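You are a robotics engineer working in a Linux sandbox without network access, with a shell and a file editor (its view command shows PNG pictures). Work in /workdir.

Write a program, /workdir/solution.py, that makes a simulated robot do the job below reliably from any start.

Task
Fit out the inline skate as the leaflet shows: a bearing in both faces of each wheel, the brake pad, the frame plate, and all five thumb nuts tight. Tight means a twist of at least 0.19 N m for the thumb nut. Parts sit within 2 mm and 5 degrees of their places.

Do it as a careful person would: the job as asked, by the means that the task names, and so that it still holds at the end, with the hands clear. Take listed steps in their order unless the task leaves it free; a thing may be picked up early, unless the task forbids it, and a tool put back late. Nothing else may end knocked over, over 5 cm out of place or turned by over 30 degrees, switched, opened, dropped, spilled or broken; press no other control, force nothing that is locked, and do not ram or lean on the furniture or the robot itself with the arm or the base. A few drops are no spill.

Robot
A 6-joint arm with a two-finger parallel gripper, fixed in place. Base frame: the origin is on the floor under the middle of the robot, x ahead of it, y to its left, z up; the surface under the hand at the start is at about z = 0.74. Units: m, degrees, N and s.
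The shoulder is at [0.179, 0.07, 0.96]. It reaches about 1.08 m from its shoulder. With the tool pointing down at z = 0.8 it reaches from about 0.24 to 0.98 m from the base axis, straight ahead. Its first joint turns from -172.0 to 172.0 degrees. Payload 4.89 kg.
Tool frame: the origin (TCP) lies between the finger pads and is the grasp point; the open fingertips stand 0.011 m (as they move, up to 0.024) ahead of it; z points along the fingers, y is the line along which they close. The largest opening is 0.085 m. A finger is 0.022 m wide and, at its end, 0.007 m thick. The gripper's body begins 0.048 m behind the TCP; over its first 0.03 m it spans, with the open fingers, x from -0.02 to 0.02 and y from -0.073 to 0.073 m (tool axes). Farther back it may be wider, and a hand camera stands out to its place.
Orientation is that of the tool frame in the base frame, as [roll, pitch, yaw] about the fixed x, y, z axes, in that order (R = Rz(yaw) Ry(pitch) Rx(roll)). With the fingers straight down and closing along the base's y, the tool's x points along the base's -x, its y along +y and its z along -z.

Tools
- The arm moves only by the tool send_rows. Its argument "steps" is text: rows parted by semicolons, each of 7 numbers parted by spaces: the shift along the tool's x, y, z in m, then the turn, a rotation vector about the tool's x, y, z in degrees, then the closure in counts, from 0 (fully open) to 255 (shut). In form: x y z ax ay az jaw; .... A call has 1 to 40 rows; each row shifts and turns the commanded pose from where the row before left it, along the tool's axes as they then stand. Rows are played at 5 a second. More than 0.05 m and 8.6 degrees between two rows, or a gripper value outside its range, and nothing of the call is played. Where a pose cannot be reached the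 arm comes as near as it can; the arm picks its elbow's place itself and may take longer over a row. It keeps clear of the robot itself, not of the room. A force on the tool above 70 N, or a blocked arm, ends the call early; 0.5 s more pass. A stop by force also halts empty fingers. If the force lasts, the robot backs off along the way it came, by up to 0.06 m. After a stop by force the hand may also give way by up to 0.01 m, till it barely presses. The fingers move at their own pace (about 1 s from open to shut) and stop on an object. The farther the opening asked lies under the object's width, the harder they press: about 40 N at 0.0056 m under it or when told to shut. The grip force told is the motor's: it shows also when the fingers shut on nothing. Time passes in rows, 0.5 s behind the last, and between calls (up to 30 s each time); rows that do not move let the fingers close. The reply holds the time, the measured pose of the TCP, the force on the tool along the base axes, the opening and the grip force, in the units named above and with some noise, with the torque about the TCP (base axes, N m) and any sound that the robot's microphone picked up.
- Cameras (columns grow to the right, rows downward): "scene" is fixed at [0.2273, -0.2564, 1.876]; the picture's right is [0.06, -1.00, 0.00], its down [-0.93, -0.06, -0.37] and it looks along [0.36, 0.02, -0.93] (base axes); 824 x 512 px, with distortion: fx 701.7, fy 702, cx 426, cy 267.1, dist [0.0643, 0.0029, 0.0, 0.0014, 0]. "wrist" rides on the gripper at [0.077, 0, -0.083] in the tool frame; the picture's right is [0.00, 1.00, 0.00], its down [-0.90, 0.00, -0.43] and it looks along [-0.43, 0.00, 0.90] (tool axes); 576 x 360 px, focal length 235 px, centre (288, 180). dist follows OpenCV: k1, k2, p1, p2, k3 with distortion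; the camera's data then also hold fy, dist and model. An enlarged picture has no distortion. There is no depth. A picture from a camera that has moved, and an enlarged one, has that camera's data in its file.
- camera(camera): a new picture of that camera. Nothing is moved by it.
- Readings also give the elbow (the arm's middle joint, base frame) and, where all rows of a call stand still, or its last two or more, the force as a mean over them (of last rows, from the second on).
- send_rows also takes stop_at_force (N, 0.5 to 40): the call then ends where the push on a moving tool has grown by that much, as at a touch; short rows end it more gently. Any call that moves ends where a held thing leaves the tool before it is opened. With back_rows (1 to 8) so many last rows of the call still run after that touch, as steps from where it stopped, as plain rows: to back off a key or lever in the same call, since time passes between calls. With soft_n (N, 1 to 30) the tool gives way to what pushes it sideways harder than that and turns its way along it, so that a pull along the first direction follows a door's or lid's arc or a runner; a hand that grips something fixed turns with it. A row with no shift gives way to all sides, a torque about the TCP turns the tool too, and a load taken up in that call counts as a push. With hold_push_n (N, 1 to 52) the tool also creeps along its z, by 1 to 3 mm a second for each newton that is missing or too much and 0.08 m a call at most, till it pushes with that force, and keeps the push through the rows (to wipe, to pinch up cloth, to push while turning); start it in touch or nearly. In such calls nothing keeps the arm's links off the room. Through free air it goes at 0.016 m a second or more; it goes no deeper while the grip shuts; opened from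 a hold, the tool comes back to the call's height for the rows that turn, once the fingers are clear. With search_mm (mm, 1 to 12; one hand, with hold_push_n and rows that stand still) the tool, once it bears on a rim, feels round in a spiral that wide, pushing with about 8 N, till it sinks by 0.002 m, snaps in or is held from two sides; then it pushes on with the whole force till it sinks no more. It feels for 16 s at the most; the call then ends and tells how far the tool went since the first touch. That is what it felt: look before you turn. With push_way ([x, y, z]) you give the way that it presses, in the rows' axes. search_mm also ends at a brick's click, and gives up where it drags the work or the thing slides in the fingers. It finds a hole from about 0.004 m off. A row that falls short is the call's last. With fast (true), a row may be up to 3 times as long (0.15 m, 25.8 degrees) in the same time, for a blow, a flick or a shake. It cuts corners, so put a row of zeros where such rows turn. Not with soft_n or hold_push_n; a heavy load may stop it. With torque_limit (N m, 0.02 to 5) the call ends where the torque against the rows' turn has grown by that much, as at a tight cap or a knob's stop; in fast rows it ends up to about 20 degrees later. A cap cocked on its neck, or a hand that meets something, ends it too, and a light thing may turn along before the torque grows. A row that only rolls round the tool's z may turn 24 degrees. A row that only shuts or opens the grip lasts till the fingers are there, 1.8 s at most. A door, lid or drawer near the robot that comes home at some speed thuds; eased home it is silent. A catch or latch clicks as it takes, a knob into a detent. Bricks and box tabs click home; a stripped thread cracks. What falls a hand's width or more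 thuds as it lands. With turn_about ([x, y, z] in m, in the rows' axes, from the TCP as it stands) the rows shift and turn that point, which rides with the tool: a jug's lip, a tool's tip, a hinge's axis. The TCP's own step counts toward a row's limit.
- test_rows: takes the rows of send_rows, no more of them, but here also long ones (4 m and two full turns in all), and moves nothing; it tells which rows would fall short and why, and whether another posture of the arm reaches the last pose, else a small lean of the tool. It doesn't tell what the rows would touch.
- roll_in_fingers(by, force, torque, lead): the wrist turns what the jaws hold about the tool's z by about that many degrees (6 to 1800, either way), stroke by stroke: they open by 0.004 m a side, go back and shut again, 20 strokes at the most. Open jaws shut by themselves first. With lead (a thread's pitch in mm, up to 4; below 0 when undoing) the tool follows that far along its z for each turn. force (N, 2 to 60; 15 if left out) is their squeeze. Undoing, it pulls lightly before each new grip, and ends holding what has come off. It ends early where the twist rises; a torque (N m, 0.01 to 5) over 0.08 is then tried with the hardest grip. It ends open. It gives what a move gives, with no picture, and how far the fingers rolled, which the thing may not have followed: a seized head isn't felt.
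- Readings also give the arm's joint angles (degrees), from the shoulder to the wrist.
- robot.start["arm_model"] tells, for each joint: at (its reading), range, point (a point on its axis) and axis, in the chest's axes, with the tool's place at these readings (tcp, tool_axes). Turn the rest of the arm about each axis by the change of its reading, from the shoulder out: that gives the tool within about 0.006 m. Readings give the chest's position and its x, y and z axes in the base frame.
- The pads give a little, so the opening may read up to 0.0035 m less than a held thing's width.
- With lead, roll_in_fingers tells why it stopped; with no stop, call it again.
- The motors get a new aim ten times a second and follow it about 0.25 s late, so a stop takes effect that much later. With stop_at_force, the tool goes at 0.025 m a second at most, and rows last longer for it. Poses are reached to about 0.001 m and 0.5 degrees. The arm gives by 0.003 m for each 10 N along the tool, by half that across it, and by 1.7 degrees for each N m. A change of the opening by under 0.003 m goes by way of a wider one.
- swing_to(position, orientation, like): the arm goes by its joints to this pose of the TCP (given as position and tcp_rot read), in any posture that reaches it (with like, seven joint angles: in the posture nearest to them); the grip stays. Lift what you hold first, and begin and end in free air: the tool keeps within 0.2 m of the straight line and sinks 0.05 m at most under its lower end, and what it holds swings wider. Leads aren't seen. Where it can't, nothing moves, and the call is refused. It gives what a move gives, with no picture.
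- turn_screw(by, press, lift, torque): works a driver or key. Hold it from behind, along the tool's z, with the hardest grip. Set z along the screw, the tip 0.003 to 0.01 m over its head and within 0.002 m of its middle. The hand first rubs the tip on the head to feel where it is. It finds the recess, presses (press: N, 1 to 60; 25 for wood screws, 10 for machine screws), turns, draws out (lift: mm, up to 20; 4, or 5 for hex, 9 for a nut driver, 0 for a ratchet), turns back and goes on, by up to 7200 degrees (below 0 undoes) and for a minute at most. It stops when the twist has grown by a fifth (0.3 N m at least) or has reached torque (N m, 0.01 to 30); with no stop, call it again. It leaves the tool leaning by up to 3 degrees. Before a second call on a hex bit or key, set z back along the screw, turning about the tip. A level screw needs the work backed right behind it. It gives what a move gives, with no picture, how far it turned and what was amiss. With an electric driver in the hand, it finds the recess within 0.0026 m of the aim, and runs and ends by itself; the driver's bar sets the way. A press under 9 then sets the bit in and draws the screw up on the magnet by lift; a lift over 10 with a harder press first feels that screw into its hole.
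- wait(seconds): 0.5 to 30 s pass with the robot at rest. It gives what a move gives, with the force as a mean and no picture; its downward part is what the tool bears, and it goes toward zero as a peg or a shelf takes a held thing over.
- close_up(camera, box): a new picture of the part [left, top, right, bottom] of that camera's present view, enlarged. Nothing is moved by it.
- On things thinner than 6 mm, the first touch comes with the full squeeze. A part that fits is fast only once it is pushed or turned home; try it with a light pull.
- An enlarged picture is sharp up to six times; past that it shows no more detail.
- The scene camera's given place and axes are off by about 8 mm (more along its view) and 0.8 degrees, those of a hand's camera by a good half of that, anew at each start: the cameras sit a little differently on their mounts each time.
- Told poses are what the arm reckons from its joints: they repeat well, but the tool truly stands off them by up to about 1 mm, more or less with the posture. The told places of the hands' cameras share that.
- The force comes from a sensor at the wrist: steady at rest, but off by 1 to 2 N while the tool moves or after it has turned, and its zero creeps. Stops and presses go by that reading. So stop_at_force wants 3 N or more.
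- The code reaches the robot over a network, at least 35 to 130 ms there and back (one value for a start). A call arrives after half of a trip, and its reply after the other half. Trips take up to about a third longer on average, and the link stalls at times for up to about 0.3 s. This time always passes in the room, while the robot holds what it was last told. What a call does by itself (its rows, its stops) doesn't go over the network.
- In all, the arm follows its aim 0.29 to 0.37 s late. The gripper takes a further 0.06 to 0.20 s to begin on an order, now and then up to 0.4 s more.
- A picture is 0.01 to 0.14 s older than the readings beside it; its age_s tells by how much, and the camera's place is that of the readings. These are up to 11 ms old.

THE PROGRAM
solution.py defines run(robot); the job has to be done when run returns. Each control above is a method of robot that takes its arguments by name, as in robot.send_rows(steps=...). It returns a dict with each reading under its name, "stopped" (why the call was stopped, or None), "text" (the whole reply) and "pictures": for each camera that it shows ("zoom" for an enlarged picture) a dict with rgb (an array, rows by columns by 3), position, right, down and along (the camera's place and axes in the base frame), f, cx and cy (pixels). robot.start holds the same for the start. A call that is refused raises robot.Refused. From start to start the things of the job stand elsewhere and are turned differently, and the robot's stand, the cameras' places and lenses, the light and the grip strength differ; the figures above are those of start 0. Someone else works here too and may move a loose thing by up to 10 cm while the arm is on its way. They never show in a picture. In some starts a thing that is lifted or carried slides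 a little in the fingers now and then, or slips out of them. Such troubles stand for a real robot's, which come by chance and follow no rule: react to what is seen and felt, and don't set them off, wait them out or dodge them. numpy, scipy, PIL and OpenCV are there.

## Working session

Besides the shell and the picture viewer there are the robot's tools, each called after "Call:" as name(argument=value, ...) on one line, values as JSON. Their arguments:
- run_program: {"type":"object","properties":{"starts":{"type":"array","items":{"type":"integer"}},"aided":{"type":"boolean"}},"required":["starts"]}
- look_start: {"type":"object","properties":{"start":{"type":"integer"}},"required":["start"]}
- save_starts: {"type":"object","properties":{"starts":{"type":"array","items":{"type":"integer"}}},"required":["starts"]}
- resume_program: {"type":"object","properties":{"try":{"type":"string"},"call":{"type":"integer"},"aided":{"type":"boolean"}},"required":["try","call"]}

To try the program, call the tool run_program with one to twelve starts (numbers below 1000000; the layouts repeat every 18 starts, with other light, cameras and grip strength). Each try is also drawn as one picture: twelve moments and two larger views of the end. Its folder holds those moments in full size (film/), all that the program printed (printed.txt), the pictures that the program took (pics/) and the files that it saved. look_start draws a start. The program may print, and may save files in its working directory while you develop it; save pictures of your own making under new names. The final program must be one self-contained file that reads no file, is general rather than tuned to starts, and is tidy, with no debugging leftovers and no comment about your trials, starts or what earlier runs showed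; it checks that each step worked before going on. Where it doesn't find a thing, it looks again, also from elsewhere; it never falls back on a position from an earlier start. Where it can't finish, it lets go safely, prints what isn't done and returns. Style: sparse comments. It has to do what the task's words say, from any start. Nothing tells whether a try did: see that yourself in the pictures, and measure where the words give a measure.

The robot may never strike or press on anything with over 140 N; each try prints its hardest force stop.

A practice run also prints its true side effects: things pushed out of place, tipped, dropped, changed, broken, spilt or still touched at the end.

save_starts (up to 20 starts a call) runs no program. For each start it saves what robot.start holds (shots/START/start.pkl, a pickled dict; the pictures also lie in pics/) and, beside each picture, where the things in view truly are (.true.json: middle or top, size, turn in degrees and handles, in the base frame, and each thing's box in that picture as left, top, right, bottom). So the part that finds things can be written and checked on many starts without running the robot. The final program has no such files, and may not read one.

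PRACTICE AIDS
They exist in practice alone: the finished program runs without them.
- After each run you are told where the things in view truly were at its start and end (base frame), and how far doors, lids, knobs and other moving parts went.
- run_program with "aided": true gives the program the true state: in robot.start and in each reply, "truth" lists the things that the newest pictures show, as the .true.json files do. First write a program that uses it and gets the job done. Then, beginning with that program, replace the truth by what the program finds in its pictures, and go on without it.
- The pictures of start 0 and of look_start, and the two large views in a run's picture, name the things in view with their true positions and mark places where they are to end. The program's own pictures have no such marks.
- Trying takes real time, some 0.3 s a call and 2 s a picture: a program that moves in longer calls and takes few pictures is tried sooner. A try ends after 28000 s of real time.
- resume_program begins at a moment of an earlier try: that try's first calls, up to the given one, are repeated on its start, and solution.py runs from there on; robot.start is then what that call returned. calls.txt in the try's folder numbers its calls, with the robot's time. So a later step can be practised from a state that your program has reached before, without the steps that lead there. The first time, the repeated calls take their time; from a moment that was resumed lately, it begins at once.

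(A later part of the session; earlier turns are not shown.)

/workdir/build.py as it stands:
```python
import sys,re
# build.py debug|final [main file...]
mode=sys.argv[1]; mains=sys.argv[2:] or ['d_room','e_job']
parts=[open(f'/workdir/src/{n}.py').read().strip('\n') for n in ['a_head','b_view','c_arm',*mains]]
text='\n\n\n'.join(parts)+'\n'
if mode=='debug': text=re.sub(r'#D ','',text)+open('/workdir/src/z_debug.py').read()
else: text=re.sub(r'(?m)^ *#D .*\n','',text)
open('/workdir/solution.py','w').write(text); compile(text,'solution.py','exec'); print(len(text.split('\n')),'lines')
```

```bash
cd /workdir && sed -n 1,420p src/e_job.py
```

```text
@dataclass
class Held:
    kind: Kind      # None for the frame plate
    grip: Frame     # the part's frame, counted in the tool's
    source: Frame   # where it lay

    @property
    def width(self):
        return self.kind.width if self.kind else PLATE_WIDTH

    def tool_for(self, place):
        return place @ self.grip.inverse()

    def balls(self):
        if self.kind:
            radius = self.kind.height / 2
            centres = (self.width / 2 - radius) * heading(np.arange(0, 360, 45.0)) + radius * UP
        else:
            radius = PLATE_THICKNESS / 2
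            centres = np.array([(x * PLATE_LENGTH, PLATE_MIDDLE + y * PLATE_WIDTH, -radius)
                                for x in np.linspace(-0.49, 0.49, 13) for y in (-0.44, 0.44)])
        return np.c_[self.grip.to_base(centres), np.full(len(centres), radius)]


def grasp_pose(kind, part, yaw, lean, on_peg):
    """Tool pose that grips a round part across its rim."""
    axes = down(yaw, lean)
    outward = -axes[:, 0] * (1 if lean >= 0 else -1)
    middle = part.to_base(kind.middle * UP)
    foot = at_height(middle, part.origin[2] - kind.reach(part.axes[:, 2], -UP))
    if lean:
        slope = np.radians(abs(lean))
        overlap = min(FINGER_HALF_WIDTH * np.cos(slope), 3.5 * MM / np.tan(slope))
        corner = foot + 1.5 * MM * UP - overlap * at_height(outward, 0) / np.cos(slope)
        tips = corner + FINGER_HALF_WIDTH * outward
    elif part.tilt:
        tips = at_height(middle, max(middle[2] - 5 * MM, foot[2] + 1.5 * MM))
    else:
        tips = foot + (kind.tips if on_peg else max(kind.tips, 1.5 * MM)) * UP + kind.offset * outward
    return Frame(tips - fingertip_length(kind.width) * axes[:, 2], axes)


def clutter_round(view, centre, half=0.08):
    points = grid(centre, half, 2 * MM)
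    return points[ndimage.binary_opening(warm(view.sample(points)))]


class Job:
    def __init__(self, robot):
        self.arm = Arm(robot)
        self.room = None
        self.overview = []
        self.loose = {kind: [] for kind in KINDS}
        self.held = None
        self.twists = {}

    # Moving

    def check_grip(self):
        if self.held and not self.arm.holds(self.held.width):
            self.held = None
            raise Slipped("it slipped out of the fingers")

    @property
    def hand(self):
        if self.held:
            return Hand(self.held.width, self.held.balls())
        return Hand(max(self.arm.opening, self.arm.asked_opening))

    def travel(self, goal):
        """Goes to a pose; by feel where the way is tight or has been blocked."""
        arm = self.arm
        for margin in (2 * MM, np.inf):
            route, gap = self.room.route(arm.aim, goal, self.hand)
            if gap < margin:
                #D log("NOTE by feel", gap / MM)
                blocked = arm.feel(*route, force=12)
            else:
                blocked = not arm.move(*route, step=0.03 if self.held else 0.045)
            if not blocked and 2.5 * MM < arm.misses(goal) < 0.03:
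                arm.move(goal)
            self.check_grip()
            if arm.misses(goal) < 5 * MM:
                return
            arm.move(within_reach(arm.aim))
            arm.back_off(0.03)
        raise Trouble("the arm is blocked")

    def let_go(self, opening, distance):
        self.arm.grip(opening)
        self.held = None
        self.arm.back_off(distance)

    # Getting to know the bench

    def find_skate(self):
        arm = self.arm
        arm.set_opening(0)
        arm.move(arm.aim.shifted(max(TABLE + 0.41 - arm.aim.origin[2], 0) * UP))
        for radius in (0.58, 0.48):
            for yaw in (-20, -45, 5, 30, -70):
                arm.move(viewpoint(at_height(FIRST_AXIS + radius * heading(yaw), TABLE), yaw, 0.52, lean=-15))
                view = arm.look()
                skate = skate_in(view)
                if skate:
                    return skate, view
        raise Trouble("the skate was not found")

    def survey(self, height=0.5, rows=(0.0,), count=5):
        """Pictures of the whole table from above."""
        room, views = self.room, []
        self.arm.set_opening(0)
        for y in rows:
            for x in np.linspace(-0.4, 0.4, count):
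                self.travel(room.in_clear(viewpoint(room.skate.to_base([x, y, 0]), room.facing, height, lean=-8)))
                views.append(self.arm.look())
        return views

    def sightings(self, views, kind):
        """Places where the pictures show loose parts of this kind, the most often seen first."""
        groups = []
        for view in views:
            centre = at_height(view.origin, self.room.table + kind.height + PEG_TOP * (kind is BEARING))
            height = view.origin[2] - centre[2]
            for spot in spots(view, kind, centre, 1.1 * height, height / 280):
                if self.room.may_be_loose(view, spot):
                    near = [group for group in groups if flat_distance(group[0], spot) < 0.4 * kind.width + 0.012]
                    near[0].append(spot) if near else groups.append([spot])
        groups.sort(key=lambda group: (-min(len(group), 2), flat_distance(group[0], FIRST_AXIS)))
        return [np.median(group, 0) for group in groups]

    def read_overview(self, leaflet_view):
        for view in (leaflet_view, *self.overview):
            view.set_mount(self.arm.mount)
        self.room.measure_leaflet(leaflet_view)
        self.room.measure_bare_table(self.overview)
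        self.loose = {kind: self.sightings(self.overview, kind) for kind in KINDS}
        #D [log("loose", k.name, np.array([self.room.skate.to_local(p)[:2] for p in self.loose[k]]).T / MM) for k in KINDS]; log("bare", len(self.room.bare))

    def bare_spots(self, near, radius):
        """Places on the table with so much free room round them, the nearest first."""
        points = self.room.bare[self.room.elbow_room > radius]
        for kind in KINDS:
            for place in self.loose[kind]:
                points = points[flat_distance(points, place) > radius + kind.width / 2]
        if not len(points):
            raise Trouble("there is no free place on the table")
        return points[np.argsort(flat_distance(points, near))]

    def touch_table(self):
        arm, room = self.arm, self.room
        arm.set_opening(0)
        for spot in self.bare_spots(room.skate.origin, 0.04)[::15][:4]:
            pose = Frame(spot + fingertip_length(0) * UP, down(room.facing))
            self.travel(pose.shifted(0.045 * UP))
            arm.feel(pose.shifted(6 * MM * UP)) or arm.feel(pose.shifted(-6 * MM * UP), force=5, step=MM)
            rise = arm.pose.origin[2] - pose.origin[2]
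            #D log("table", rise / MM)
            arm.back_off(0.045)
            if abs(rise) < 5 * MM:
                room.skate = room.skate.shifted(rise * UP)
                return
        raise Trouble("the table was not felt")

    def calibrate(self):
        """Finds how the wrist camera sits on its mount, from the rack of bearings."""
        arm, room = self.arm, self.room
        for rise, search in zip((0, 0.02, 0.04, 0.01), (None, *SEARCHES)):
            if search is not None:
                self.loose[BEARING] = self.sightings(self.survey(**search), BEARING)
            bearings = self.loose[BEARING]
            if len(bearings) >= 4:
                rack = at_height(np.median(bearings, 0), room.table + PEG_TOP + BEARING.height)
                arm.set_opening(MAX_OPENING)
                views = []
                for yaw, height, slant in ((-90, 0.28, 20), (0, 0.28, 5), (90, 0.28, 20),
                                           (90, 0.14, 25), (0, 0.14, 25), (-90, 0.14, 25)):
                    self.travel(room.in_clear(viewpoint(rack, room.facing + yaw, height + rise, slant)))
                    views.append(arm.look(rack, height / 0.14))
                mount = fit_mount(views, rack[2])
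                if mount is not None:
                    arm.mount = mount
                    return
        raise Trouble("the bearings were not found")

    def measure_studs(self):
        """Refines the skate's frame from the collars of the studs, each seen from straight above."""
        arm, room = self.arm, self.room
        for height in (0.19, 0.22, 0.17):
            seen, shift = {}, np.zeros(3)
            for i, stud in enumerate(STUDS):
                nominal = room.skate.to_base(stud + COLLAR_TOP * UP)
                for _ in range(3):
                    self.travel(viewpoint(nominal + shift, room.facing, height).shifted(-self.camera_error()))
                    view = arm.look(nominal + shift, 4)
                    centre, _ = match_circle(view, nominal + shift, COLLAR_EDGES, 6 * MM if seen else 0.018)
                    circle = fit_circle(view, centre, COLLAR_EDGES)
                    shift = (circle.centre if circle else centre) - nominal
                    #D log("stud", i, circle, shift / MM, flat_distance(nominal + shift, view.origin) / MM)
                    if circle and flat_distance(circle.centre, view.origin) < 4 * MM:
                        seen[i] = circle.centre
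                        break
            if len(seen) >= 4:
                skate, misfit = fit_level_frame(STUDS[list(seen)], list(seen.values()), room.table)
                #D log("skate", skate.origin / MM, skate.yaw, misfit / MM)
                if misfit < 0.7 * MM:
                    room.skate = skate
                    return
        raise Trouble("the studs were not found")

    def camera_error(self):
        return down(self.room.facing) @ CAMERA_AXES @ self.arm.mount[:3]

    def learn_bench(self):
        skate, view = self.find_skate()
        room = self.room = Room(skate)
        self.arm.gains = TABLE_COLOUR / room.table_colour(view)
        #D log("gains", self.arm.gains)
        self.travel(viewpoint(room.skate.to_base([-0.15, -0.1, 0]), room.facing, 0.5, lean=30))
        leaflet_view = self.arm.look()
        room.measure_leaflet(leaflet_view)
        self.overview = self.survey()
        room.skate = skate_in(self.overview[2]) or room.skate
        self.read_overview(leaflet_view)
        self.touch_table()
        self.calibrate()
        for view in self.overview:
            view.set_mount(self.arm.mount)
        skate = skate_in(self.overview[2]) or room.skate
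        room.skate = Frame(at_height(skate.origin, room.table), skate.axes)
        self.measure_studs()
        self.read_overview(leaflet_view)

    # Finding and taking round parts

    def measure(self, kind, guess, levels, zoom):
        """The underside of the part whose top is seen at `guess`, if it stands upright on one of `levels`."""
        view = self.arm.look(guess, zoom)
        tops = self.room.table + kind.height + np.array(levels)
        circle = find_face(view, kind, [view.in_line(guess, z) for z in tops], 8 * MM)
        #D log("   measure", kind.name, circle and (circle.centre / MM, round(circle.scale, 4), round(circle.spread / MM, 3), by_size(view, circle)[2] / MM - self.room.table / MM - kind.height / MM))
        if circle is None:
            return None
        top = tops[abs(tops - by_size(view, circle)[2]).argmin()]
        if abs(top - by_size(view, circle)[2]) > 0.06 * (view.origin[2] - top):
            return None
        return Frame(view.in_line(circle.centre, top) - kind.height * UP, np.eye(3))

    def inspect(self, kind, spot, view):
        """The frame of the part that `view` shows at `spot`, however it lies."""
        arm, room = self.arm, self.room
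        guesses = np.array([view.in_line(spot, room.table + z) for z in np.arange(0.005, 0.11, 0.005)])
        steep, views = room.vantage(spot, 0.22, azimuth(spot)), []
        arm.set_opening(MAX_OPENING)
        for way in (-80, 180, 80):
            self.travel(room.in_clear(steep.shifted(0.13 * heading(azimuth(spot) + way))))
            views.append(arm.look(guesses[6], 3))
        part = fit_solid(views, kind, guesses)
        if part and not part.tilt:
            level = min(LEVELS, key=lambda level: abs(room.table + level - part.origin[2]))
            if abs(room.table + level - part.origin[2]) < 2.5 * MM:
                return Frame(at_height(part.origin, room.table + level), part.axes)
        return part

    def locate(self, kind):
        """Looks closely at the next loose part of this kind; its frame and a picture of its surroundings."""
        arm, room = self.arm, self.room
        for search in (None, *SEARCHES):
            if search is not None:
                self.loose[kind] = self.sightings(self.survey(**search), kind)
            for _ in range(len(self.loose[kind]) + 3):
                if not self.loose[kind]:
                    break
                guess = self.loose[kind].pop(0)
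                arm.set_opening(kind.width + 0.016)
                self.travel(room.vantage(guess, 0.22, azimuth(guess), 22 if kind is NUT else 6))
                view = arm.look()
                seen = sorted(self.sightings([view], kind), key=lambda spot: flat_distance(spot, guess))
                there = bool(seen) and flat_distance(seen[0], guess) < 0.03
                part = self.measure(kind, seen[0] if there else guess, LEVELS, 4)
                if part is None and there:
                    part = self.inspect(kind, seen[0], view)
                if part and room.may_be_loose(view, part.to_base(kind.middle * UP)):
                    self.loose[kind] = [p for p in self.loose[kind] if flat_distance(p, part.origin) > 0.7 * kind.width]
                    return part, view
                self.note_strays(kind, [spot for spot in seen if 0.03 < flat_distance(spot, guess) < 0.15])
        raise Trouble(f"no {kind.name} was found")

    def note_strays(self, kind, places):
        """Puts those of the places that are new first in line; True if there were any."""
        known = self.loose[kind]
        strays = [place for place in places if all(flat_distance(place, other) > 0.015 for other in known)]
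        #D log("strays", kind.name, [self.room.skate.to_local(p) / MM for p in strays])
        self.loose[kind] = strays + known
        return bool(strays)

    def look_for_stray(self, kind):
        """After a part got away: looks under the hand, then over the whole table."""
        self.arm.set_opening(MAX_OPENING)
        below = at_height(self.arm.pose.origin, self.room.table)
        self.travel(self.room.vantage(below, 0.32, azimuth(below)))
        if not self.note_strays(kind, self.sightings([self.arm.look()], kind)):
            self.note_strays(kind, self.sightings(self.survey(0.4), kind))

    def clutter_near(self, kind, part, view):
        """What else lies on the table round a part, in plan."""
        middle = part.to_base(kind.middle * UP)
        raised = not part.tilt and part.origin[2] - self.room.table > 5 * MM
        if raised or middle[2] - self.room.table > kind.width / 2 + 5 * MM:
            return np.zeros((0, 3))
        z = self.room.table + 8 * MM
        clutter = clutter_round(view, at_height(middle, z), 0.08 if flat_distance(middle, FIRST_AXIS) < 0.95 else 0.15)
        own = [view.in_line(part.to_base(height * UP), z) for height in np.linspace(0, kind.height, 5)]
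        return clutter[flat_distance(clutter[:, None], own).min(1) > kind.width / 2 + (7 if part.tilt else 3) * MM]

    def plan_grasp(self, kind, part, clutter, swing):
        """Yaw and lean of the tool. A part that lies wrong is taken so that it can be put down turned."""
        room, far = self.room, azimuth(part.origin)
        upside_down, aslant = part.tilt > 160, 0 < part.tilt <= 160
        across = angle_of(-part.axes[:, 2])

        def pose_of(yaw, lean):
            return grasp_pose(kind, part, yaw, lean, self.on_peg(part))

        def cost_of(yaw, lean):
            if upside_down:
                return (8 * (lean not in (LEANS[0], LEANS[-1])) + 0.01 * abs(wrap(yaw - far - swing))) * MM
            if aslant:
                return (0.2 * abs(lean) + 0.1 * abs(wrap(2 * (yaw - across))) + 0.02 * abs(wrap(yaw - across))) * MM
            if lean:
                return (9 + 0.15 * abs(lean) + 2 * (lean < 0) + 0.01 * abs(wrap(2 * (yaw - far)))) * MM
            return 0.02 * MM * abs(wrap(yaw - room.facing - kind.yaw - swing))

        if aslant:
            play = 10 if part.tilt > 35 else 45
            yaws = [across + flip + yaw for flip in (0, 180) for yaw in range(-play, play + 1, 5)]
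        else:
            yaws = [room.facing + yaw for yaw in range(-180, 180, 5)]
        options = [(yaw, lean) for yaw in yaws for lean in LEANS if abs(lean) != 3]
        return room.best(options, pose_of, cost_of, Hand(kind.width + 0.016), clutter)

    def on_peg(self, part):
        return abs(part.origin[2] - self.room.table - PEG_TOP) < MM

    def draw_nearer(self, kind, part, clutter):
        """Sets the corner of a fingertip in the part's bore and drags it toward the robot."""
        arm, room = self.arm, self.room
        middle = part.to_base(kind.middle * UP)
        top = at_height(middle, part.origin[2] + kind.reach(part.axes[:, 2], UP))
        hand, rolls = (Hand(0.072), (3, 10, 20)) if kind is WHEEL else (Hand(0.03), (35, 45, 55))

        def pose_of(yaw, lean, roll):
            axes = down(azimuth(top) + yaw, lean) @ turn("z", roll)
            corners = fingertip_corners(hand.opening) @ axes.T
            hook = top - 0.06 * kind.width * (UP + heading(azimuth(top) + yaw))
            return Frame(hook - corners[corners[:, 2].argmin()], axes)

        def worth(pull):
            shifts = np.linspace(0.2, 1, 9)[:, None] * pull
            gaps = [room.distance(at_height(middle, room.table + 5 * MM) + shifts).min() - kind.width / 2,
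                    flat_distance((middle + shifts)[:, None], clutter).min(initial=1) - kind.width / 2,
                    min(room.clearance(pose.shifted(shift), hand) for shift in shifts)]
            return min(*gaps, 0.01) - 0.08 * flat_distance(middle + pull, FIRST_AXIS)

        options = [(yaw, lean, side * roll) for yaw in range(-42, 43, 3) for lean in range(36, 61, 3)
                   for roll in rolls for side in (-1, 1)]
        pose = pose_of(*room.best(options, pose_of, lambda yaw, lean, roll: 0.05 * MM * lean, hand, enough=0.015))
        pull = max((-length * heading(azimuth(top) + yaw)
                    for length in (0.05, 0.09, 0.13) for yaw in range(-70, 71, 10)), key=worth)
        #D log("drag", kind.name, room.skate.to_local(middle) / MM, pull @ room.skate.axes / MM, (worth(pull) + 0.08 * flat_distance(middle + pull, FIRST_AXIS)) / MM)
        away = 0.02 * UP + 0.015 * pull / np.linalg.norm(pull)
        arm.grip(hand.opening)
        self.travel(within_reach(pose.shifted(away)))
        if not arm.feel(pose.shifted(7 * MM * UP)) and arm.feel(pose.shifted(-0.012 * UP), force=4, step=1.5 * MM):
            arm.wipe(arm.aim.shifted(pull), 3)
            top = top + pull
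        arm.move(within_reach(arm.aim.shifted(away)), step=0.01)
        self.loose[kind].insert(0, top)

    def pick(self, kind):
        arm, before = self.arm, None
        for swing in (0, 0, 0, 60, -60, 90, 0):
            part, view = self.locate(kind)
            clutter = self.clutter_near(kind, part, view)
            try:
                yaw, lean = self.plan_grasp(kind, part, clutter, swing)
            except OutOfReach:
                self.draw_nearer(kind, part, clutter)
                continue
            pose, hover = grasp_pose(kind, part, yaw, lean, self.on_peg(part)), max(kind.height + 0.026, 0.04)
            arm.set_opening(kind.width + 0.016)
            self.travel(within_reach(pose.shifted(-hover * pose.axes[:, 2])))
            seen = part
            if not part.tilt:
                seen = self.measure(kind, part.to_base(kind.height * UP), [part.origin[2] - self.room.table], 3)
                #D log("   at hover", kind.name, part.origin / MM, seen and (seen.origin - part.origin) / MM)
                if seen is None and before and flat_distance(before.origin, part.origin) < 3 * MM:
                    seen = part
                seen = seen and Frame(seen.origin, turn("z", yaw))
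            if seen and flat_distance(seen.origin, part.origin) < 6 * MM:
                if self.grasp(kind, seen, grasp_pose(kind, seen, yaw, lean, self.on_peg(seen)), hover):
                    return
            before = part
            self.loose[kind].insert(0, at_height(part.origin, part.origin[2] + kind.height))
        raise Trouble(f"the {kind.name} could not be gripped")

    def grasp(self, kind, part, pose, hover):
        """Goes in from `hover` before the pose, grips and lifts; False if the part isn't caught."""
        arm = self.arm
        arm.move(within_reach(pose.shifted(-(hover - 0.012) * pose.axes[:, 2])))
        arm.feel(pose)
        if arm.misses(pose) < 4 * MM:
            arm.grip(kind.squeeze)
            if arm.holds(kind.width):
                self.held = Held(kind, Frame(arm.pose.origin, pose.axes).inverse() @ part, part)
                self.held.grip.origin[1] = 0
                #D log("   held", self.held.grip.origin / MM, "tilt %.0f" % part.tilt)
                arm.move(within_reach(arm.aim.shifted(0.025 * UP)), step=0.008)
                self.check_grip()
                return True
```

```bash
cd /workdir && sed -n 420,800p src/e_job.py
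```

```text
                return True
        #D log("NOTE not caught", arm.misses(pose) / MM, arm.opening)
        self.let_go(kind.width + 0.016, hover)
        return False

    def set_down(self):
        """Puts the held round part on a free place, as upright as it can, first in line to be taken again."""
        arm, held, room, kind = self.arm, self.held, self.room, self.held.kind
        lean = max(LEANS, key=lambda lean: down(0, lean)[2] @ held.grip.axes[:, 2])

        def pose_of(spot, yaw):
            axes = down(yaw, lean)
            part = Frame(np.zeros(3), axes) @ held.grip
            tips = fingertip_corners(kind.width) @ axes[2]
            lowest = min(part.origin[2] - kind.reach(part.axes[:, 2], -UP), tips.min())
            return Frame(at_height(spot, room.table) - at_height(part.to_base(kind.middle * UP), lowest), axes)

        def cost_of(spot, yaw):
            swing = abs(wrist_roll(pose_of(spot, yaw)) - wrist_roll(arm.pose))
            return 0.03 * flat_distance(spot, arm.pose.origin) + 0.01 * MM * swing

        free = self.bare_spots(arm.pose.origin, kind.width / 2 + 0.035)
        for _ in range(4):
            options = [(spot, yaw) for spot in (*free[:120:6], *free[120::25]) for yaw in range(0, 360, 30)]
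            spot, yaw = room.best(options, pose_of, cost_of, Hand(kind.width + 0.012), enough=0.02)
            pose = pose_of(spot, yaw)
            self.travel(within_reach(pose.shifted(0.035 * UP)))
            arm.feel(pose.shifted(8 * MM * UP), force=5) or arm.feel(pose.shifted(-0.012 * UP), force=5, step=1.5 * MM)
            self.check_grip()
            #D log("   set down", spot / MM, "lean", lean, (arm.pose.origin - pose.origin) / MM)
            free = free[flat_distance(free, spot) > 0.06]
            if arm.pose.origin[2] < pose.origin[2] + 9 * MM or not len(free):
                break
        self.let_go(kind.width + 0.012, 0.05)
        self.loose[kind].insert(0, at_height(spot, room.table + kind.height))

    # Fitting round parts

    def check_hold(self):
        """Measures where the held round part sits in the fingers; False if it needs a new grip."""
        arm, held = self.arm, self.held
        kind = held.kind
        top = (arm.pose @ held.grip).to_base(kind.height * UP)
        view = arm.look(top, 2.6)
        guesses = [view.in_line(top, top[2] + z * MM) for z in (-5, 0, 5)]
        circle = find_face(view, kind, guesses, 7 * MM, oval=True)
        #D log("   in hand", kind.name, circle and ((view.in_line(circle.centre, top[2]) - top) @ arm.pose.axes / MM, (by_size(view, circle) - top) @ arm.pose.axes / MM, round(circle.squash, 3), round(circle.spread / MM, 3)))
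        if circle is None:
            return False
        slide = view.in_line(circle.centre, top[2]) - top
        sink = top[2] - by_size(view, circle)[2]
        if np.linalg.norm(slide) > 2 * MM or abs(sink) > 4 * MM or abs(circle.squash) > 0.06:
            return False
        held.grip = held.grip.shifted(slide @ arm.pose.axes)
        return True

    def slide_on(self, seat):
        """Brings the held part down over its stud and lets it go; False if it is still held."""
        arm, held, room, kind = self.arm, self.held, self.room, seat.kind
        stud, axes = room.skate.to_base(STUDS[seat.stud]), turn("z", room.facing + kind.yaw)

        def pose_at(height, x=0, y=0):
            return held.tool_for(Frame(stud + height * UP + axes @ [x * MM, y * MM, 0], axes))

        if pose_at(0).tilt < 177:
            return False
        self.travel(pose_at(STUD_TIP + 0.012))
        overhang = held.grip.origin[2] - fingertip_length(kind.width)
        lowest = max(seat.top - kind.height + 3 * MM, seat.floor + 1.5 * MM - overhang)
        for x, y in ((0, 0), (0, 0), (0, 1), (0, -1), (1, 0), (-1, 0)):
            if not self.check_hold():
                return False
            arm.settle_at(pose_at(STUD_TIP + 3 * MM, x, y))
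            if not arm.feel(pose_at(STUD_TIP - 7 * MM, x, y), force=5, step=1.5 * MM):
                arm.feel(pose_at(lowest, x, y), force=5, step=3 * MM)
            depth = STUD_TIP - room.skate.to_local((arm.pose @ held.grip).origin)[2]
            #D log("   on stud", seat.name, x, y, "depth %.1f" % (depth / MM), room.skate.to_local((arm.pose @ held.grip).origin - stud + room.skate.origin) / MM)
            if depth > 2 * MM:
                self.let_go(kind.release, depth + 0.024)
                return True
            arm.move(pose_at(STUD_TIP + 8 * MM), step=0.005)
            self.check_grip()
        return False

    def feel_top(self, local, top, opening, force, swing=0):
        """Presses with the fingertips at a place on the skate; how far above `top` they stop."""
        arm, room = self.arm, self.room
        pose = Frame(room.skate.to_base(local) + (top + fingertip_length(opening)) * UP, down(room.facing + swing))
        above = pose.shifted((STUD_TIP + WHEEL.height + 6 * MM - top) * UP)
        arm.set_opening(opening)
        if flat_distance(arm.pose.origin, above.origin) > 0.07:
            self.travel(above)
        arm.move(above)
        if abs(arm.opening - opening) > 2 * MM:
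            arm.grip(opening)
        if not arm.feel(pose.shifted(4 * MM * UP), force=force):
            arm.feel(pose.shifted(-5 * MM * UP), force=force, step=1.5 * MM)
        rise = arm.pose.origin[2] - pose.origin[2]
        #D log("   feel top", local / MM, "rise %.1f" % (rise / MM))
        arm.move(above, step=0.015)
        return rise

    def press_home(self, seat):
        """Presses the part down; False if it is not on its stud."""
        arm, room = self.arm, self.room
        for force, swing in ((6, 0), (12, 60), (20, -60), (25, 0)):
            rise = self.feel_top(STUDS[seat.stud], seat.top, seat.kind.astride, force, swing)
            if rise < 1.6 * MM:
                break
        else:
            raise Trouble(f"{seat.name} does not go home")
        if seat.top > seat.floor:
            return rise > -2.5 * MM
        place = room.skate.to_base(STUDS[seat.stud] + seat.top * UP)
        for height in (0.17, 0.21):
            self.travel(viewpoint(place, room.facing, height).shifted(-self.camera_error()))
            view = arm.look(place, 4)
            circle = find_circle(view, [place], seat.kind.edges, MM)
            #D log("   seen home", circle and ((by_size(view, circle) - place) / MM, circle.spread / MM))
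            if circle and abs(circle.scale - 1) < 0.04:
                return True
        return False

    def screw_down(self, seat):
        """Runs the nut on this stud down; False if there is none."""
        rise = self.feel_top(STUDS[seat.stud], seat.top, 0, 5)
        return rise > 3 * MM and self.tighten(seat, rise) > 0

    def tighten(self, seat, rise=0.0):
        """Turns the nut that stands `rise` too high till it is tight; how many goes it took, 0 if it has gone."""
        arm, room = self.arm, self.room
        for go, margin in enumerate((0.025, 0.025, 0.02, 0.015, 0.01, 0.005), 1):
            tips = seat.top + rise - NUT.height + 3.5 * MM
            pose = Frame(room.skate.to_base(STUDS[seat.stud] + (tips + fingertip_length(0)) * UP), down(room.facing))
            arm.grip(NUT.release + 4 * MM)
            self.travel(pose.shifted(0.02 * UP))
            arm.settle_at(pose.shifted(0.016 * UP))
            twist, there = 0, True
            if not arm.feel(pose):
                for _ in range(4 if rise > 1.6 * MM else go % 2 == 0):
                    seated, there = arm.roll(1800 if rise > 1.6 * MM else 360), arm.opening > NUT.width
                    if seated or not there or arm.pose.origin[2] < pose.origin[2] - rise - MM:
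                        break
                twist = there and arm.tighten(TIGHT_TWIST + 2 * margin)
            self.twists[seat.name] = twist
            arm.back_off(0.03)
            if not there:
                return 0
            rise = self.feel_top(STUDS[seat.stud], seat.top, 0, 5)
            if twist > TIGHT_TWIST + margin and rise < 1.6 * MM:
                break
        if rise > 1.6 * MM:
            raise Trouble(f"{seat.name} does not run down")
        return go

    def check_nuts(self):
        """Tries the nuts again till none gives, since one may slacken as its neighbours pull the plate down."""
        for _ in range(3):
            #D log("===== check nuts", STATE["calls"], self.arm.reply["time_s"])
            if max([self.tighten(seat) for seat in OVER_PLATE]) <= 1:
                break
        slack = [name for name, twist in self.twists.items() if twist < TIGHT_TWIST]
        if slack:
            raise Trouble(" and ".join(slack) + " did not bear the twist")

    def fit(self, seat):
        #D log("=====", seat.name, STATE["calls"], self.arm.reply["time_s"])
        finish = self.screw_down if seat.kind is NUT else self.press_home
        for _ in range(12):
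            try:
                self.pick(seat.kind)
                if not self.slide_on(seat):
                    self.set_down()
                    continue
            except Slipped:
                #D log("SLIPPED")
                self.arm.back_off(0.03)
                if flat_distance(self.room.skate.to_local(self.arm.pose.origin), STUDS[seat.stud]) > 0.015:
                    self.look_for_stray(seat.kind)
                    continue
            if finish(seat):
                self.room.add_round(STUDS[seat.stud], seat.kind.width / 2, seat.top)
                return
            self.look_for_stray(seat.kind)
        raise Trouble(f"{seat.name} does not go on")

    # The frame plate

    def loose_plates(self, view, z):
        return [plate for plate in plates_in(view, z)
                if self.room.on_table(plate.origin) and flat_distance(plate.origin, self.room.skate.origin) > 0.04]

    def locate_plate(self, guess):
        arm, room = self.arm, self.room
        z = room.table + REST_TOP + PLATE_THICKNESS
        for height in (None, 0.5, 0.42):
            views = self.overview if height is None else self.survey(height)
            bars = [bar.origin for view in views for bar in red_bars(view, z)
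                    if room.on_table(bar.origin) and flat_distance(bar.origin, room.skate.origin) > 0.07]
            arm.set_opening(PLATE_WIDTH + 0.02)
            for middle in ([guess] if guess is not None and height is None else []) + bars[:1]:
                for _ in range(2):
                    self.travel(room.vantage(middle, 0.42, azimuth(middle)))
                    view = arm.look()
                    plates = self.loose_plates(view, z)
                    #D log("plates", plates, truth_near("plate", middle))
                    if plates:
                        return plates[0], view
                    middle = middle - 0.07 * heading(azimuth(middle))
        raise Trouble("the frame plate was not found")

    def pick_plate(self, guess):
        arm, room = self.arm, self.room
        opening = PLATE_WIDTH + 0.018

        def pose_of(along, flip, lean):
            axes = down(plate.yaw + flip, lean)
            tips = plate.to_base([along, PLATE_MIDDLE, -PLATE_THICKNESS - 3 * MM])
            tips[2] = max(tips[2], room.table + 1.5 * MM + FINGER_HALF_WIDTH * abs(np.sin(np.radians(lean))))
            return Frame(tips - fingertip_length(PLATE_WIDTH) * axes[:, 2], axes)

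        def cost_of(along, flip, lean):
            return 0.2 * abs(along - 8 * MM) + (flip / 30 + 0.5 * abs(lean)) * MM

        for _ in range(4):
            plate, view = self.locate_plate(guess)
            guess = plate.origin
            clutter = clutter_round(view, plate.origin - 6 * MM * UP)
            clutter = clutter[abs(plate.to_local(clutter)[:, 1] - PLATE_MIDDLE) > PLATE_WIDTH / 2 + 5 * MM]
            options = [(along * MM, flip, lean) for along in range(-16, 25, 4) for flip in (0, 180)
                       for lean in range(-21, 22, 3)]
            choice = room.best(options, pose_of, cost_of, Hand(opening), clutter, enough=6 * MM)
            pose = pose_of(*choice)
            arm.set_opening(opening)
            self.travel(within_reach(pose.shifted(-0.045 * pose.axes[:, 2])))
            seen = fit_plate(arm.look(plate.origin - 5 * MM * plate.axes[:, 0], 1.4), plate)
            if seen is None:
                continue
            rest = min((0, REST_TOP), key=lambda level: abs(room.table + level + PLATE_THICKNESS - seen.origin[2]))
            if abs(room.table + rest + PLATE_THICKNESS - seen.origin[2]) < 3 * MM and abs(seen.axes[2, 0]) < 0.03:
                seen = Frame(at_height(seen.origin, room.table + rest + PLATE_THICKNESS), turn("z", seen.yaw))
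            plate = seen
            pose = pose_of(*choice)
            arm.move(within_reach(pose.shifted(-0.03 * pose.axes[:, 2])))
            arm.feel(pose)
            if arm.misses(pose) < 4 * MM:
                arm.grip(0)
                if arm.holds(PLATE_WIDTH):
                    self.held = Held(None, arm.pose.inverse() @ plate, plate)
                    #D log("   held plate", self.held.grip.origin / MM, Rotation.from_matrix(self.held.grip.axes).as_euler("xyz", degrees=True))
                    arm.move(within_reach(arm.aim.shifted(0.035 * UP)), step=0.008)
                    self.check_grip()
                    return
            self.let_go(opening, 0.045)
        raise Trouble("the frame plate could not be gripped")

    def check_plate_hold(self):
        """Measures where the plate sits in the fingers; False if it needs a new grip."""
        arm, held = self.arm, self.held
        expected = arm.pose @ held.grip
        seen = fit_plate(arm.look(expected.origin + 0.02 * arm.pose.axes[:, 0], 1.15), expected)
        if seen is None:
            return False
        held.grip = arm.pose.inverse() @ seen
        tips = held.grip.to_local([0, 0, fingertip_length(PLATE_WIDTH)])
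        #D log("   plate in hand", held.grip.origin / MM, Rotation.from_matrix(held.grip.axes).as_euler("xyz", degrees=True), tips / MM, truth_near("plate", seen.origin))
        return tips[2] > -PLATE_THICKNESS - 5 * MM

    def lay_plate(self):
        """Hangs the plate on the studs' tips, its far edge raised so that the finger clears the sole."""
        arm, held, room = self.arm, self.held, self.room

        def pose_at(height, roll, x=0, y=0):
            underside = room.skate @ Frame(np.array([x * MM, y * MM, height]), turn("x", roll))
            return held.tool_for(underside.shifted(PLATE_THICKNESS * underside.axes[:, 2]))

        self.travel(pose_at(0.13, 0))
        if not self.check_plate_hold():
            return False
        arm.move(pose_at(0.115, PLATE_ROLL), pose_at(STUD_TIP + 0.012, PLATE_ROLL), step=0.01)
        for x, y in ((0, 0), (0, -1), (0, 1), (0, -2), (1.3, -0.5), (-1.3, -0.5)):
            self.check_grip()
            if not self.check_plate_hold():
                return False
            arm.settle_at(pose_at(STUD_TIP + 4 * MM, PLATE_ROLL, x, y))
            arm.feel(pose_at(STUD_TIP - 6 * MM, PLATE_ROLL, x, y), force=5, step=MM)
            underside = room.skate.to_local((arm.pose @ held.grip).to_base(-PLATE_THICKNESS * UP))
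            #D log("   plate on studs", x, y, underside / MM, truth_near("plate", arm.pose.origin))
            if underside[2] < STUD_TIP - 0.5 * MM:
                self.let_go(PLATE_WIDTH + 6 * MM, 0.04)
                return True
            arm.move(pose_at(STUD_TIP + 0.01, PLATE_ROLL), step=0.005)
        return False

    def put_plate_back(self):
        pose = self.held.tool_for(self.held.source)
        self.travel(within_reach(pose.shifted(0.04 * UP)))
        self.arm.feel(pose.shifted(-4 * MM * UP), step=2 * MM)
        self.let_go(PLATE_WIDTH + 0.016, 0.05)

    def press_plate(self):
        """Presses along the row of holes till the plate lies on the wheels all along."""
        for force in (8, 15, 25):
            rises = [self.feel_top(np.array([x, 2 * MM, 0]), PLATE_TOP, 0, force) for x in (-0.0285, -0.0905, 0.093)]
            if min(rises) < -3 * MM:
                return False
            if max(rises) < 1.6 * MM:
                return True
        return False

    def fit_frame_plate(self):
        #D log("===== plate", STATE["calls"], self.arm.reply["time_s"])
        guess = None
        for _ in range(5):
            try:
                self.pick_plate(guess)
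                guess = self.held.source.origin
                if not self.lay_plate():
                    self.put_plate_back()
                    continue
            except Slipped:
                #D log("SLIPPED")
                self.arm.back_off(0.04)
                guess = at_height(self.arm.pose.origin, self.room.table)
                if flat_distance(guess, self.room.skate.origin) > 0.035:
                    continue
            if self.press_plate():
                self.room.add_plate()
                return
        raise Trouble("the frame plate does not go on")

    # The whole job

    def withdraw(self):
        """Puts down what is held and leaves the hand well above the table."""
        arm = self.arm
        try:
            if self.held:
                self.set_down() if self.held.kind else self.put_plate_back()
        except Trouble:
            arm.feel(arm.aim.shifted(-0.2 * UP), step=2 * MM)
            self.let_go(arm.opening + 0.01, 0.05)
        if self.room:
            self.travel(Frame(self.room.skate.to_base([0, -0.08, 0.28]), down(self.room.facing)))


def run(robot):
    job, troubles = Job(robot), (Trouble, ValueError, robot.Refused)
    steps = [(seat.name, job.fit, [seat]) for seat in UNDER_PLATE]
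    steps += [("frame plate", job.fit_frame_plate, [])]
    steps += [(seat.name, job.fit, [seat]) for seat in OVER_PLATE]
    steps += [("all nuts tight", job.check_nuts, [])]
    undone = [name for name, _, _ in steps]
    try:
        job.learn_bench()
        for name, step, arguments in steps:
            step(*arguments)
            undone.remove(name)
    except troubles as trouble:
        print(f"Stopped: {trouble}.")
    try:
        job.withdraw()
    except troubles as trouble:
        print(f"The hand did not get clear: {trouble}.")
    if undone:
        print("Not done: " + ", ".join(undone) + ".")
    else:
        print("The skate is fitted out; the nuts bore " + ", ".join(f"{t:.2f}" for t in job.twists.values()) + " N m.")
```

```bash
cd /workdir && sed -n 160,275p src/b_view.py
```

```text
        for i, (_, channel) in enumerate(edges):
            rim = centre + (radii[i] * (1 + squash * lengthwise))[:, None] * outward
            offset, peak = edge_offsets(view, np.array(channel), rim, outward, window)
            own = np.tile(np.eye(len(edges))[i], (len(angles), 1))
            design.append(np.c_[outward[:, :2], radii[i] * lengthwise, own])
            values.append(offset)
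            used.append(peak > max(0.25 * np.median(peak), 0.3))
        used = np.concatenate(used)
        if used.mean() < 0.65:
            return None
        solution, spread = robust_solve(np.vstack(design), np.concatenate(values), used)
        centre[:2] += solution[:2]
        squash += solution[2]
        radii += solution[3:]
    if spread > 0.45 * MM or abs(radii / true_radii - 1).max() > 0.2:
        return None
    return Circle(centre, radii.sum() / true_radii.sum(), squash, spread)


def match_circle(view, centre, edges, reach, step=0.4 * MM):
    """The place within `reach` of `centre` that looks most like these circles, and how much."""
    size = max(radius for radius, _ in edges) + 2 * MM
    distance = np.linalg.norm(grid(np.zeros(3), size, step), axis=-1)
    points = grid(centre, size + reach, step)
    rgb = view.sample(points)
    if not np.isfinite(rgb).any():
        return centre, -np.inf
    rgb = np.where(np.isfinite(rgb), rgb, np.nanmean(rgb, (0, 1)))
    score = 0
    for radius, channel in edges:
        kernel = (distance - radius) * np.exp(-((distance - radius) / (0.9 * MM)) ** 2)
        kernel = np.where(kernel > 0, kernel / kernel[kernel > 0].sum(), kernel / -kernel[kernel < 0].sum())
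        score += cv2.matchTemplate((rgb @ channel).astype(np.float32), kernel.astype(np.float32), cv2.TM_CCORR)
    best = np.array(np.unravel_index(score.argmax(), score.shape)) + len(distance) // 2
    return points[tuple(best)], float(score.max())


def find_circle(view, guesses, edges, reach, oval=False):
    """The level circles that show best within `reach` of one of the guesses."""
    matches = [match_circle(view, guess, edges, reach) for guess in guesses]
    return fit_circle(view, max(matches, key=lambda match: match[1])[0], edges, oval)


def by_size(view, circle):
    """Where the circle is if its seen size tells its distance."""
    return view.origin + (circle.centre - view.origin) / circle.scale


def shows_boss(view, centre):
    """Whether the nut whose knob's top is at `centre` has its narrow boss up: the right face is plain."""
    face = centre + heading(np.arange(0, 360, 5.0))[:, None] * np.arange(5.8, 9.8, 0.2)[None, :, None] * MM
    shade = ndimage.gaussian_filter(np.log(view.sample(face)[..., :2].mean(-1) + 5), 1, mode=("wrap", "nearest"))
    return np.percentile(np.ptp(shade, axis=1), 75) > 0.2


def find_face(view, kind, guesses, reach, oval=False):
    """The circles of a part that lies level and the right way up."""
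    circle = find_circle(view, guesses, kind.edges, reach, oval)
    return None if circle and kind is NUT and shows_boss(view, circle.centre) else circle


def patches(view, kind, distance):
    """Pixels of each patch that has the kind's colour, and its size at this distance."""
    size = view.f * kind.width / distance
    rgb = ndimage.gaussian_filter(view.rgb, (1, 1, 0))
    mask = looks_like(rgb, kind, kind.saturations[0])
    if kind is NUT:     # its side mirrors the surroundings and is only a little yellower than they are
        yellow = rgb[..., :2].mean(-1) / (rgb[..., 2] + 2)
        close = ndimage.distance_transform_edt(~ndimage.binary_opening(mask, iterations=2)) < 0.4 * size
        behind = ndimage.maximum_filter(yellow * ~close, int(0.9 * size))
        mask |= close & coloured(rgb, (38, 120), 0.1) & (yellow > 1.13 * behind)
    mask = ndimage.binary_opening(ndimage.binary_fill_holes(ndimage.binary_closing(mask, iterations=3)), iterations=2)
    pixels = np.stack(np.meshgrid(*map(np.arange, mask.shape[::-1])), -1)
    return [patch for patch in blobs(mask, pixels)
            if 0.5 * size < np.ptp(patch, axis=0).max() < 1.9 * size and len(patch) > 0.03 * size ** 2]


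def tangent_planes(view, patch):
    """Outward normals of planes through the camera that touch the patch."""
    ways = heading(np.arange(0, 360, 10.0))[:, :2]
    normals = np.c_[ways, -((patch - view.middle) @ ways.T).max(0) / view.f]
    return normals / np.linalg.norm(normals, axis=1, keepdims=True) @ view.axes.T


def fit_solid(views, kind, guesses):
    """The frame of a part's underside, however it lies, from its outlines seen from several sides."""
    seen = [(view, patches(view, kind, np.linalg.norm(guesses[0] - view.origin))) for view in views]
    seen = [(view, found) for view, found in seen if found]
    if len(seen) < 2:
        return None
    misses = np.array([np.min([np.linalg.norm(view.project(guesses) - patch.mean(0), axis=1) for patch in found], 0)
                       for view, found in seen])
    guess = guesses[misses.sum(0).argmin()]
    planes = []
    for view, found in seen:
        nearest = min(found, key=lambda patch: np.linalg.norm(patch.mean(0) - view.project(guess)))
        planes.append((view.origin, tangent_planes(view, nearest)))

    def frame_of(x):
        axes = turn("yz", x[3:5])
        return Frame(x[:3] * MM - kind.middle * axes[:, 2], axes)

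    def misfit(x):
        part, gaps = frame_of(x), []
        axis = part.axes[:, 2]
        for origin, normals in planes:
            shape = kind
            if kind is BEARING:     # only the seal that faces the camera is coloured
                shape = replace(kind, profile=((kind.height / MM * (axis @ (origin - part.origin) > 0), 9.1),))
            gaps.append(normals @ (part.origin - origin) + shape.reach(axis, normals))
        return np.concatenate(gaps) / MM + x[5]

    tilts = [(tilt, way) for tilt in (15, 70, 110, 165)[:4 if kind is NUT else 2] for way in (0, 90, 180, 270)]
    fit = min((least_squares(misfit, [*guess / MM, *tilt, 0], loss="soft_l1", f_scale=0.3, max_nfev=40)
               for tilt in tilts), key=lambda fit: fit.cost)
    part, middle = frame_of(fit.x), fit.x[:3] * MM
```

```bash
cd /workdir && python3 build.py debug d_room e_job x_c
```

```text
1839 lines
```

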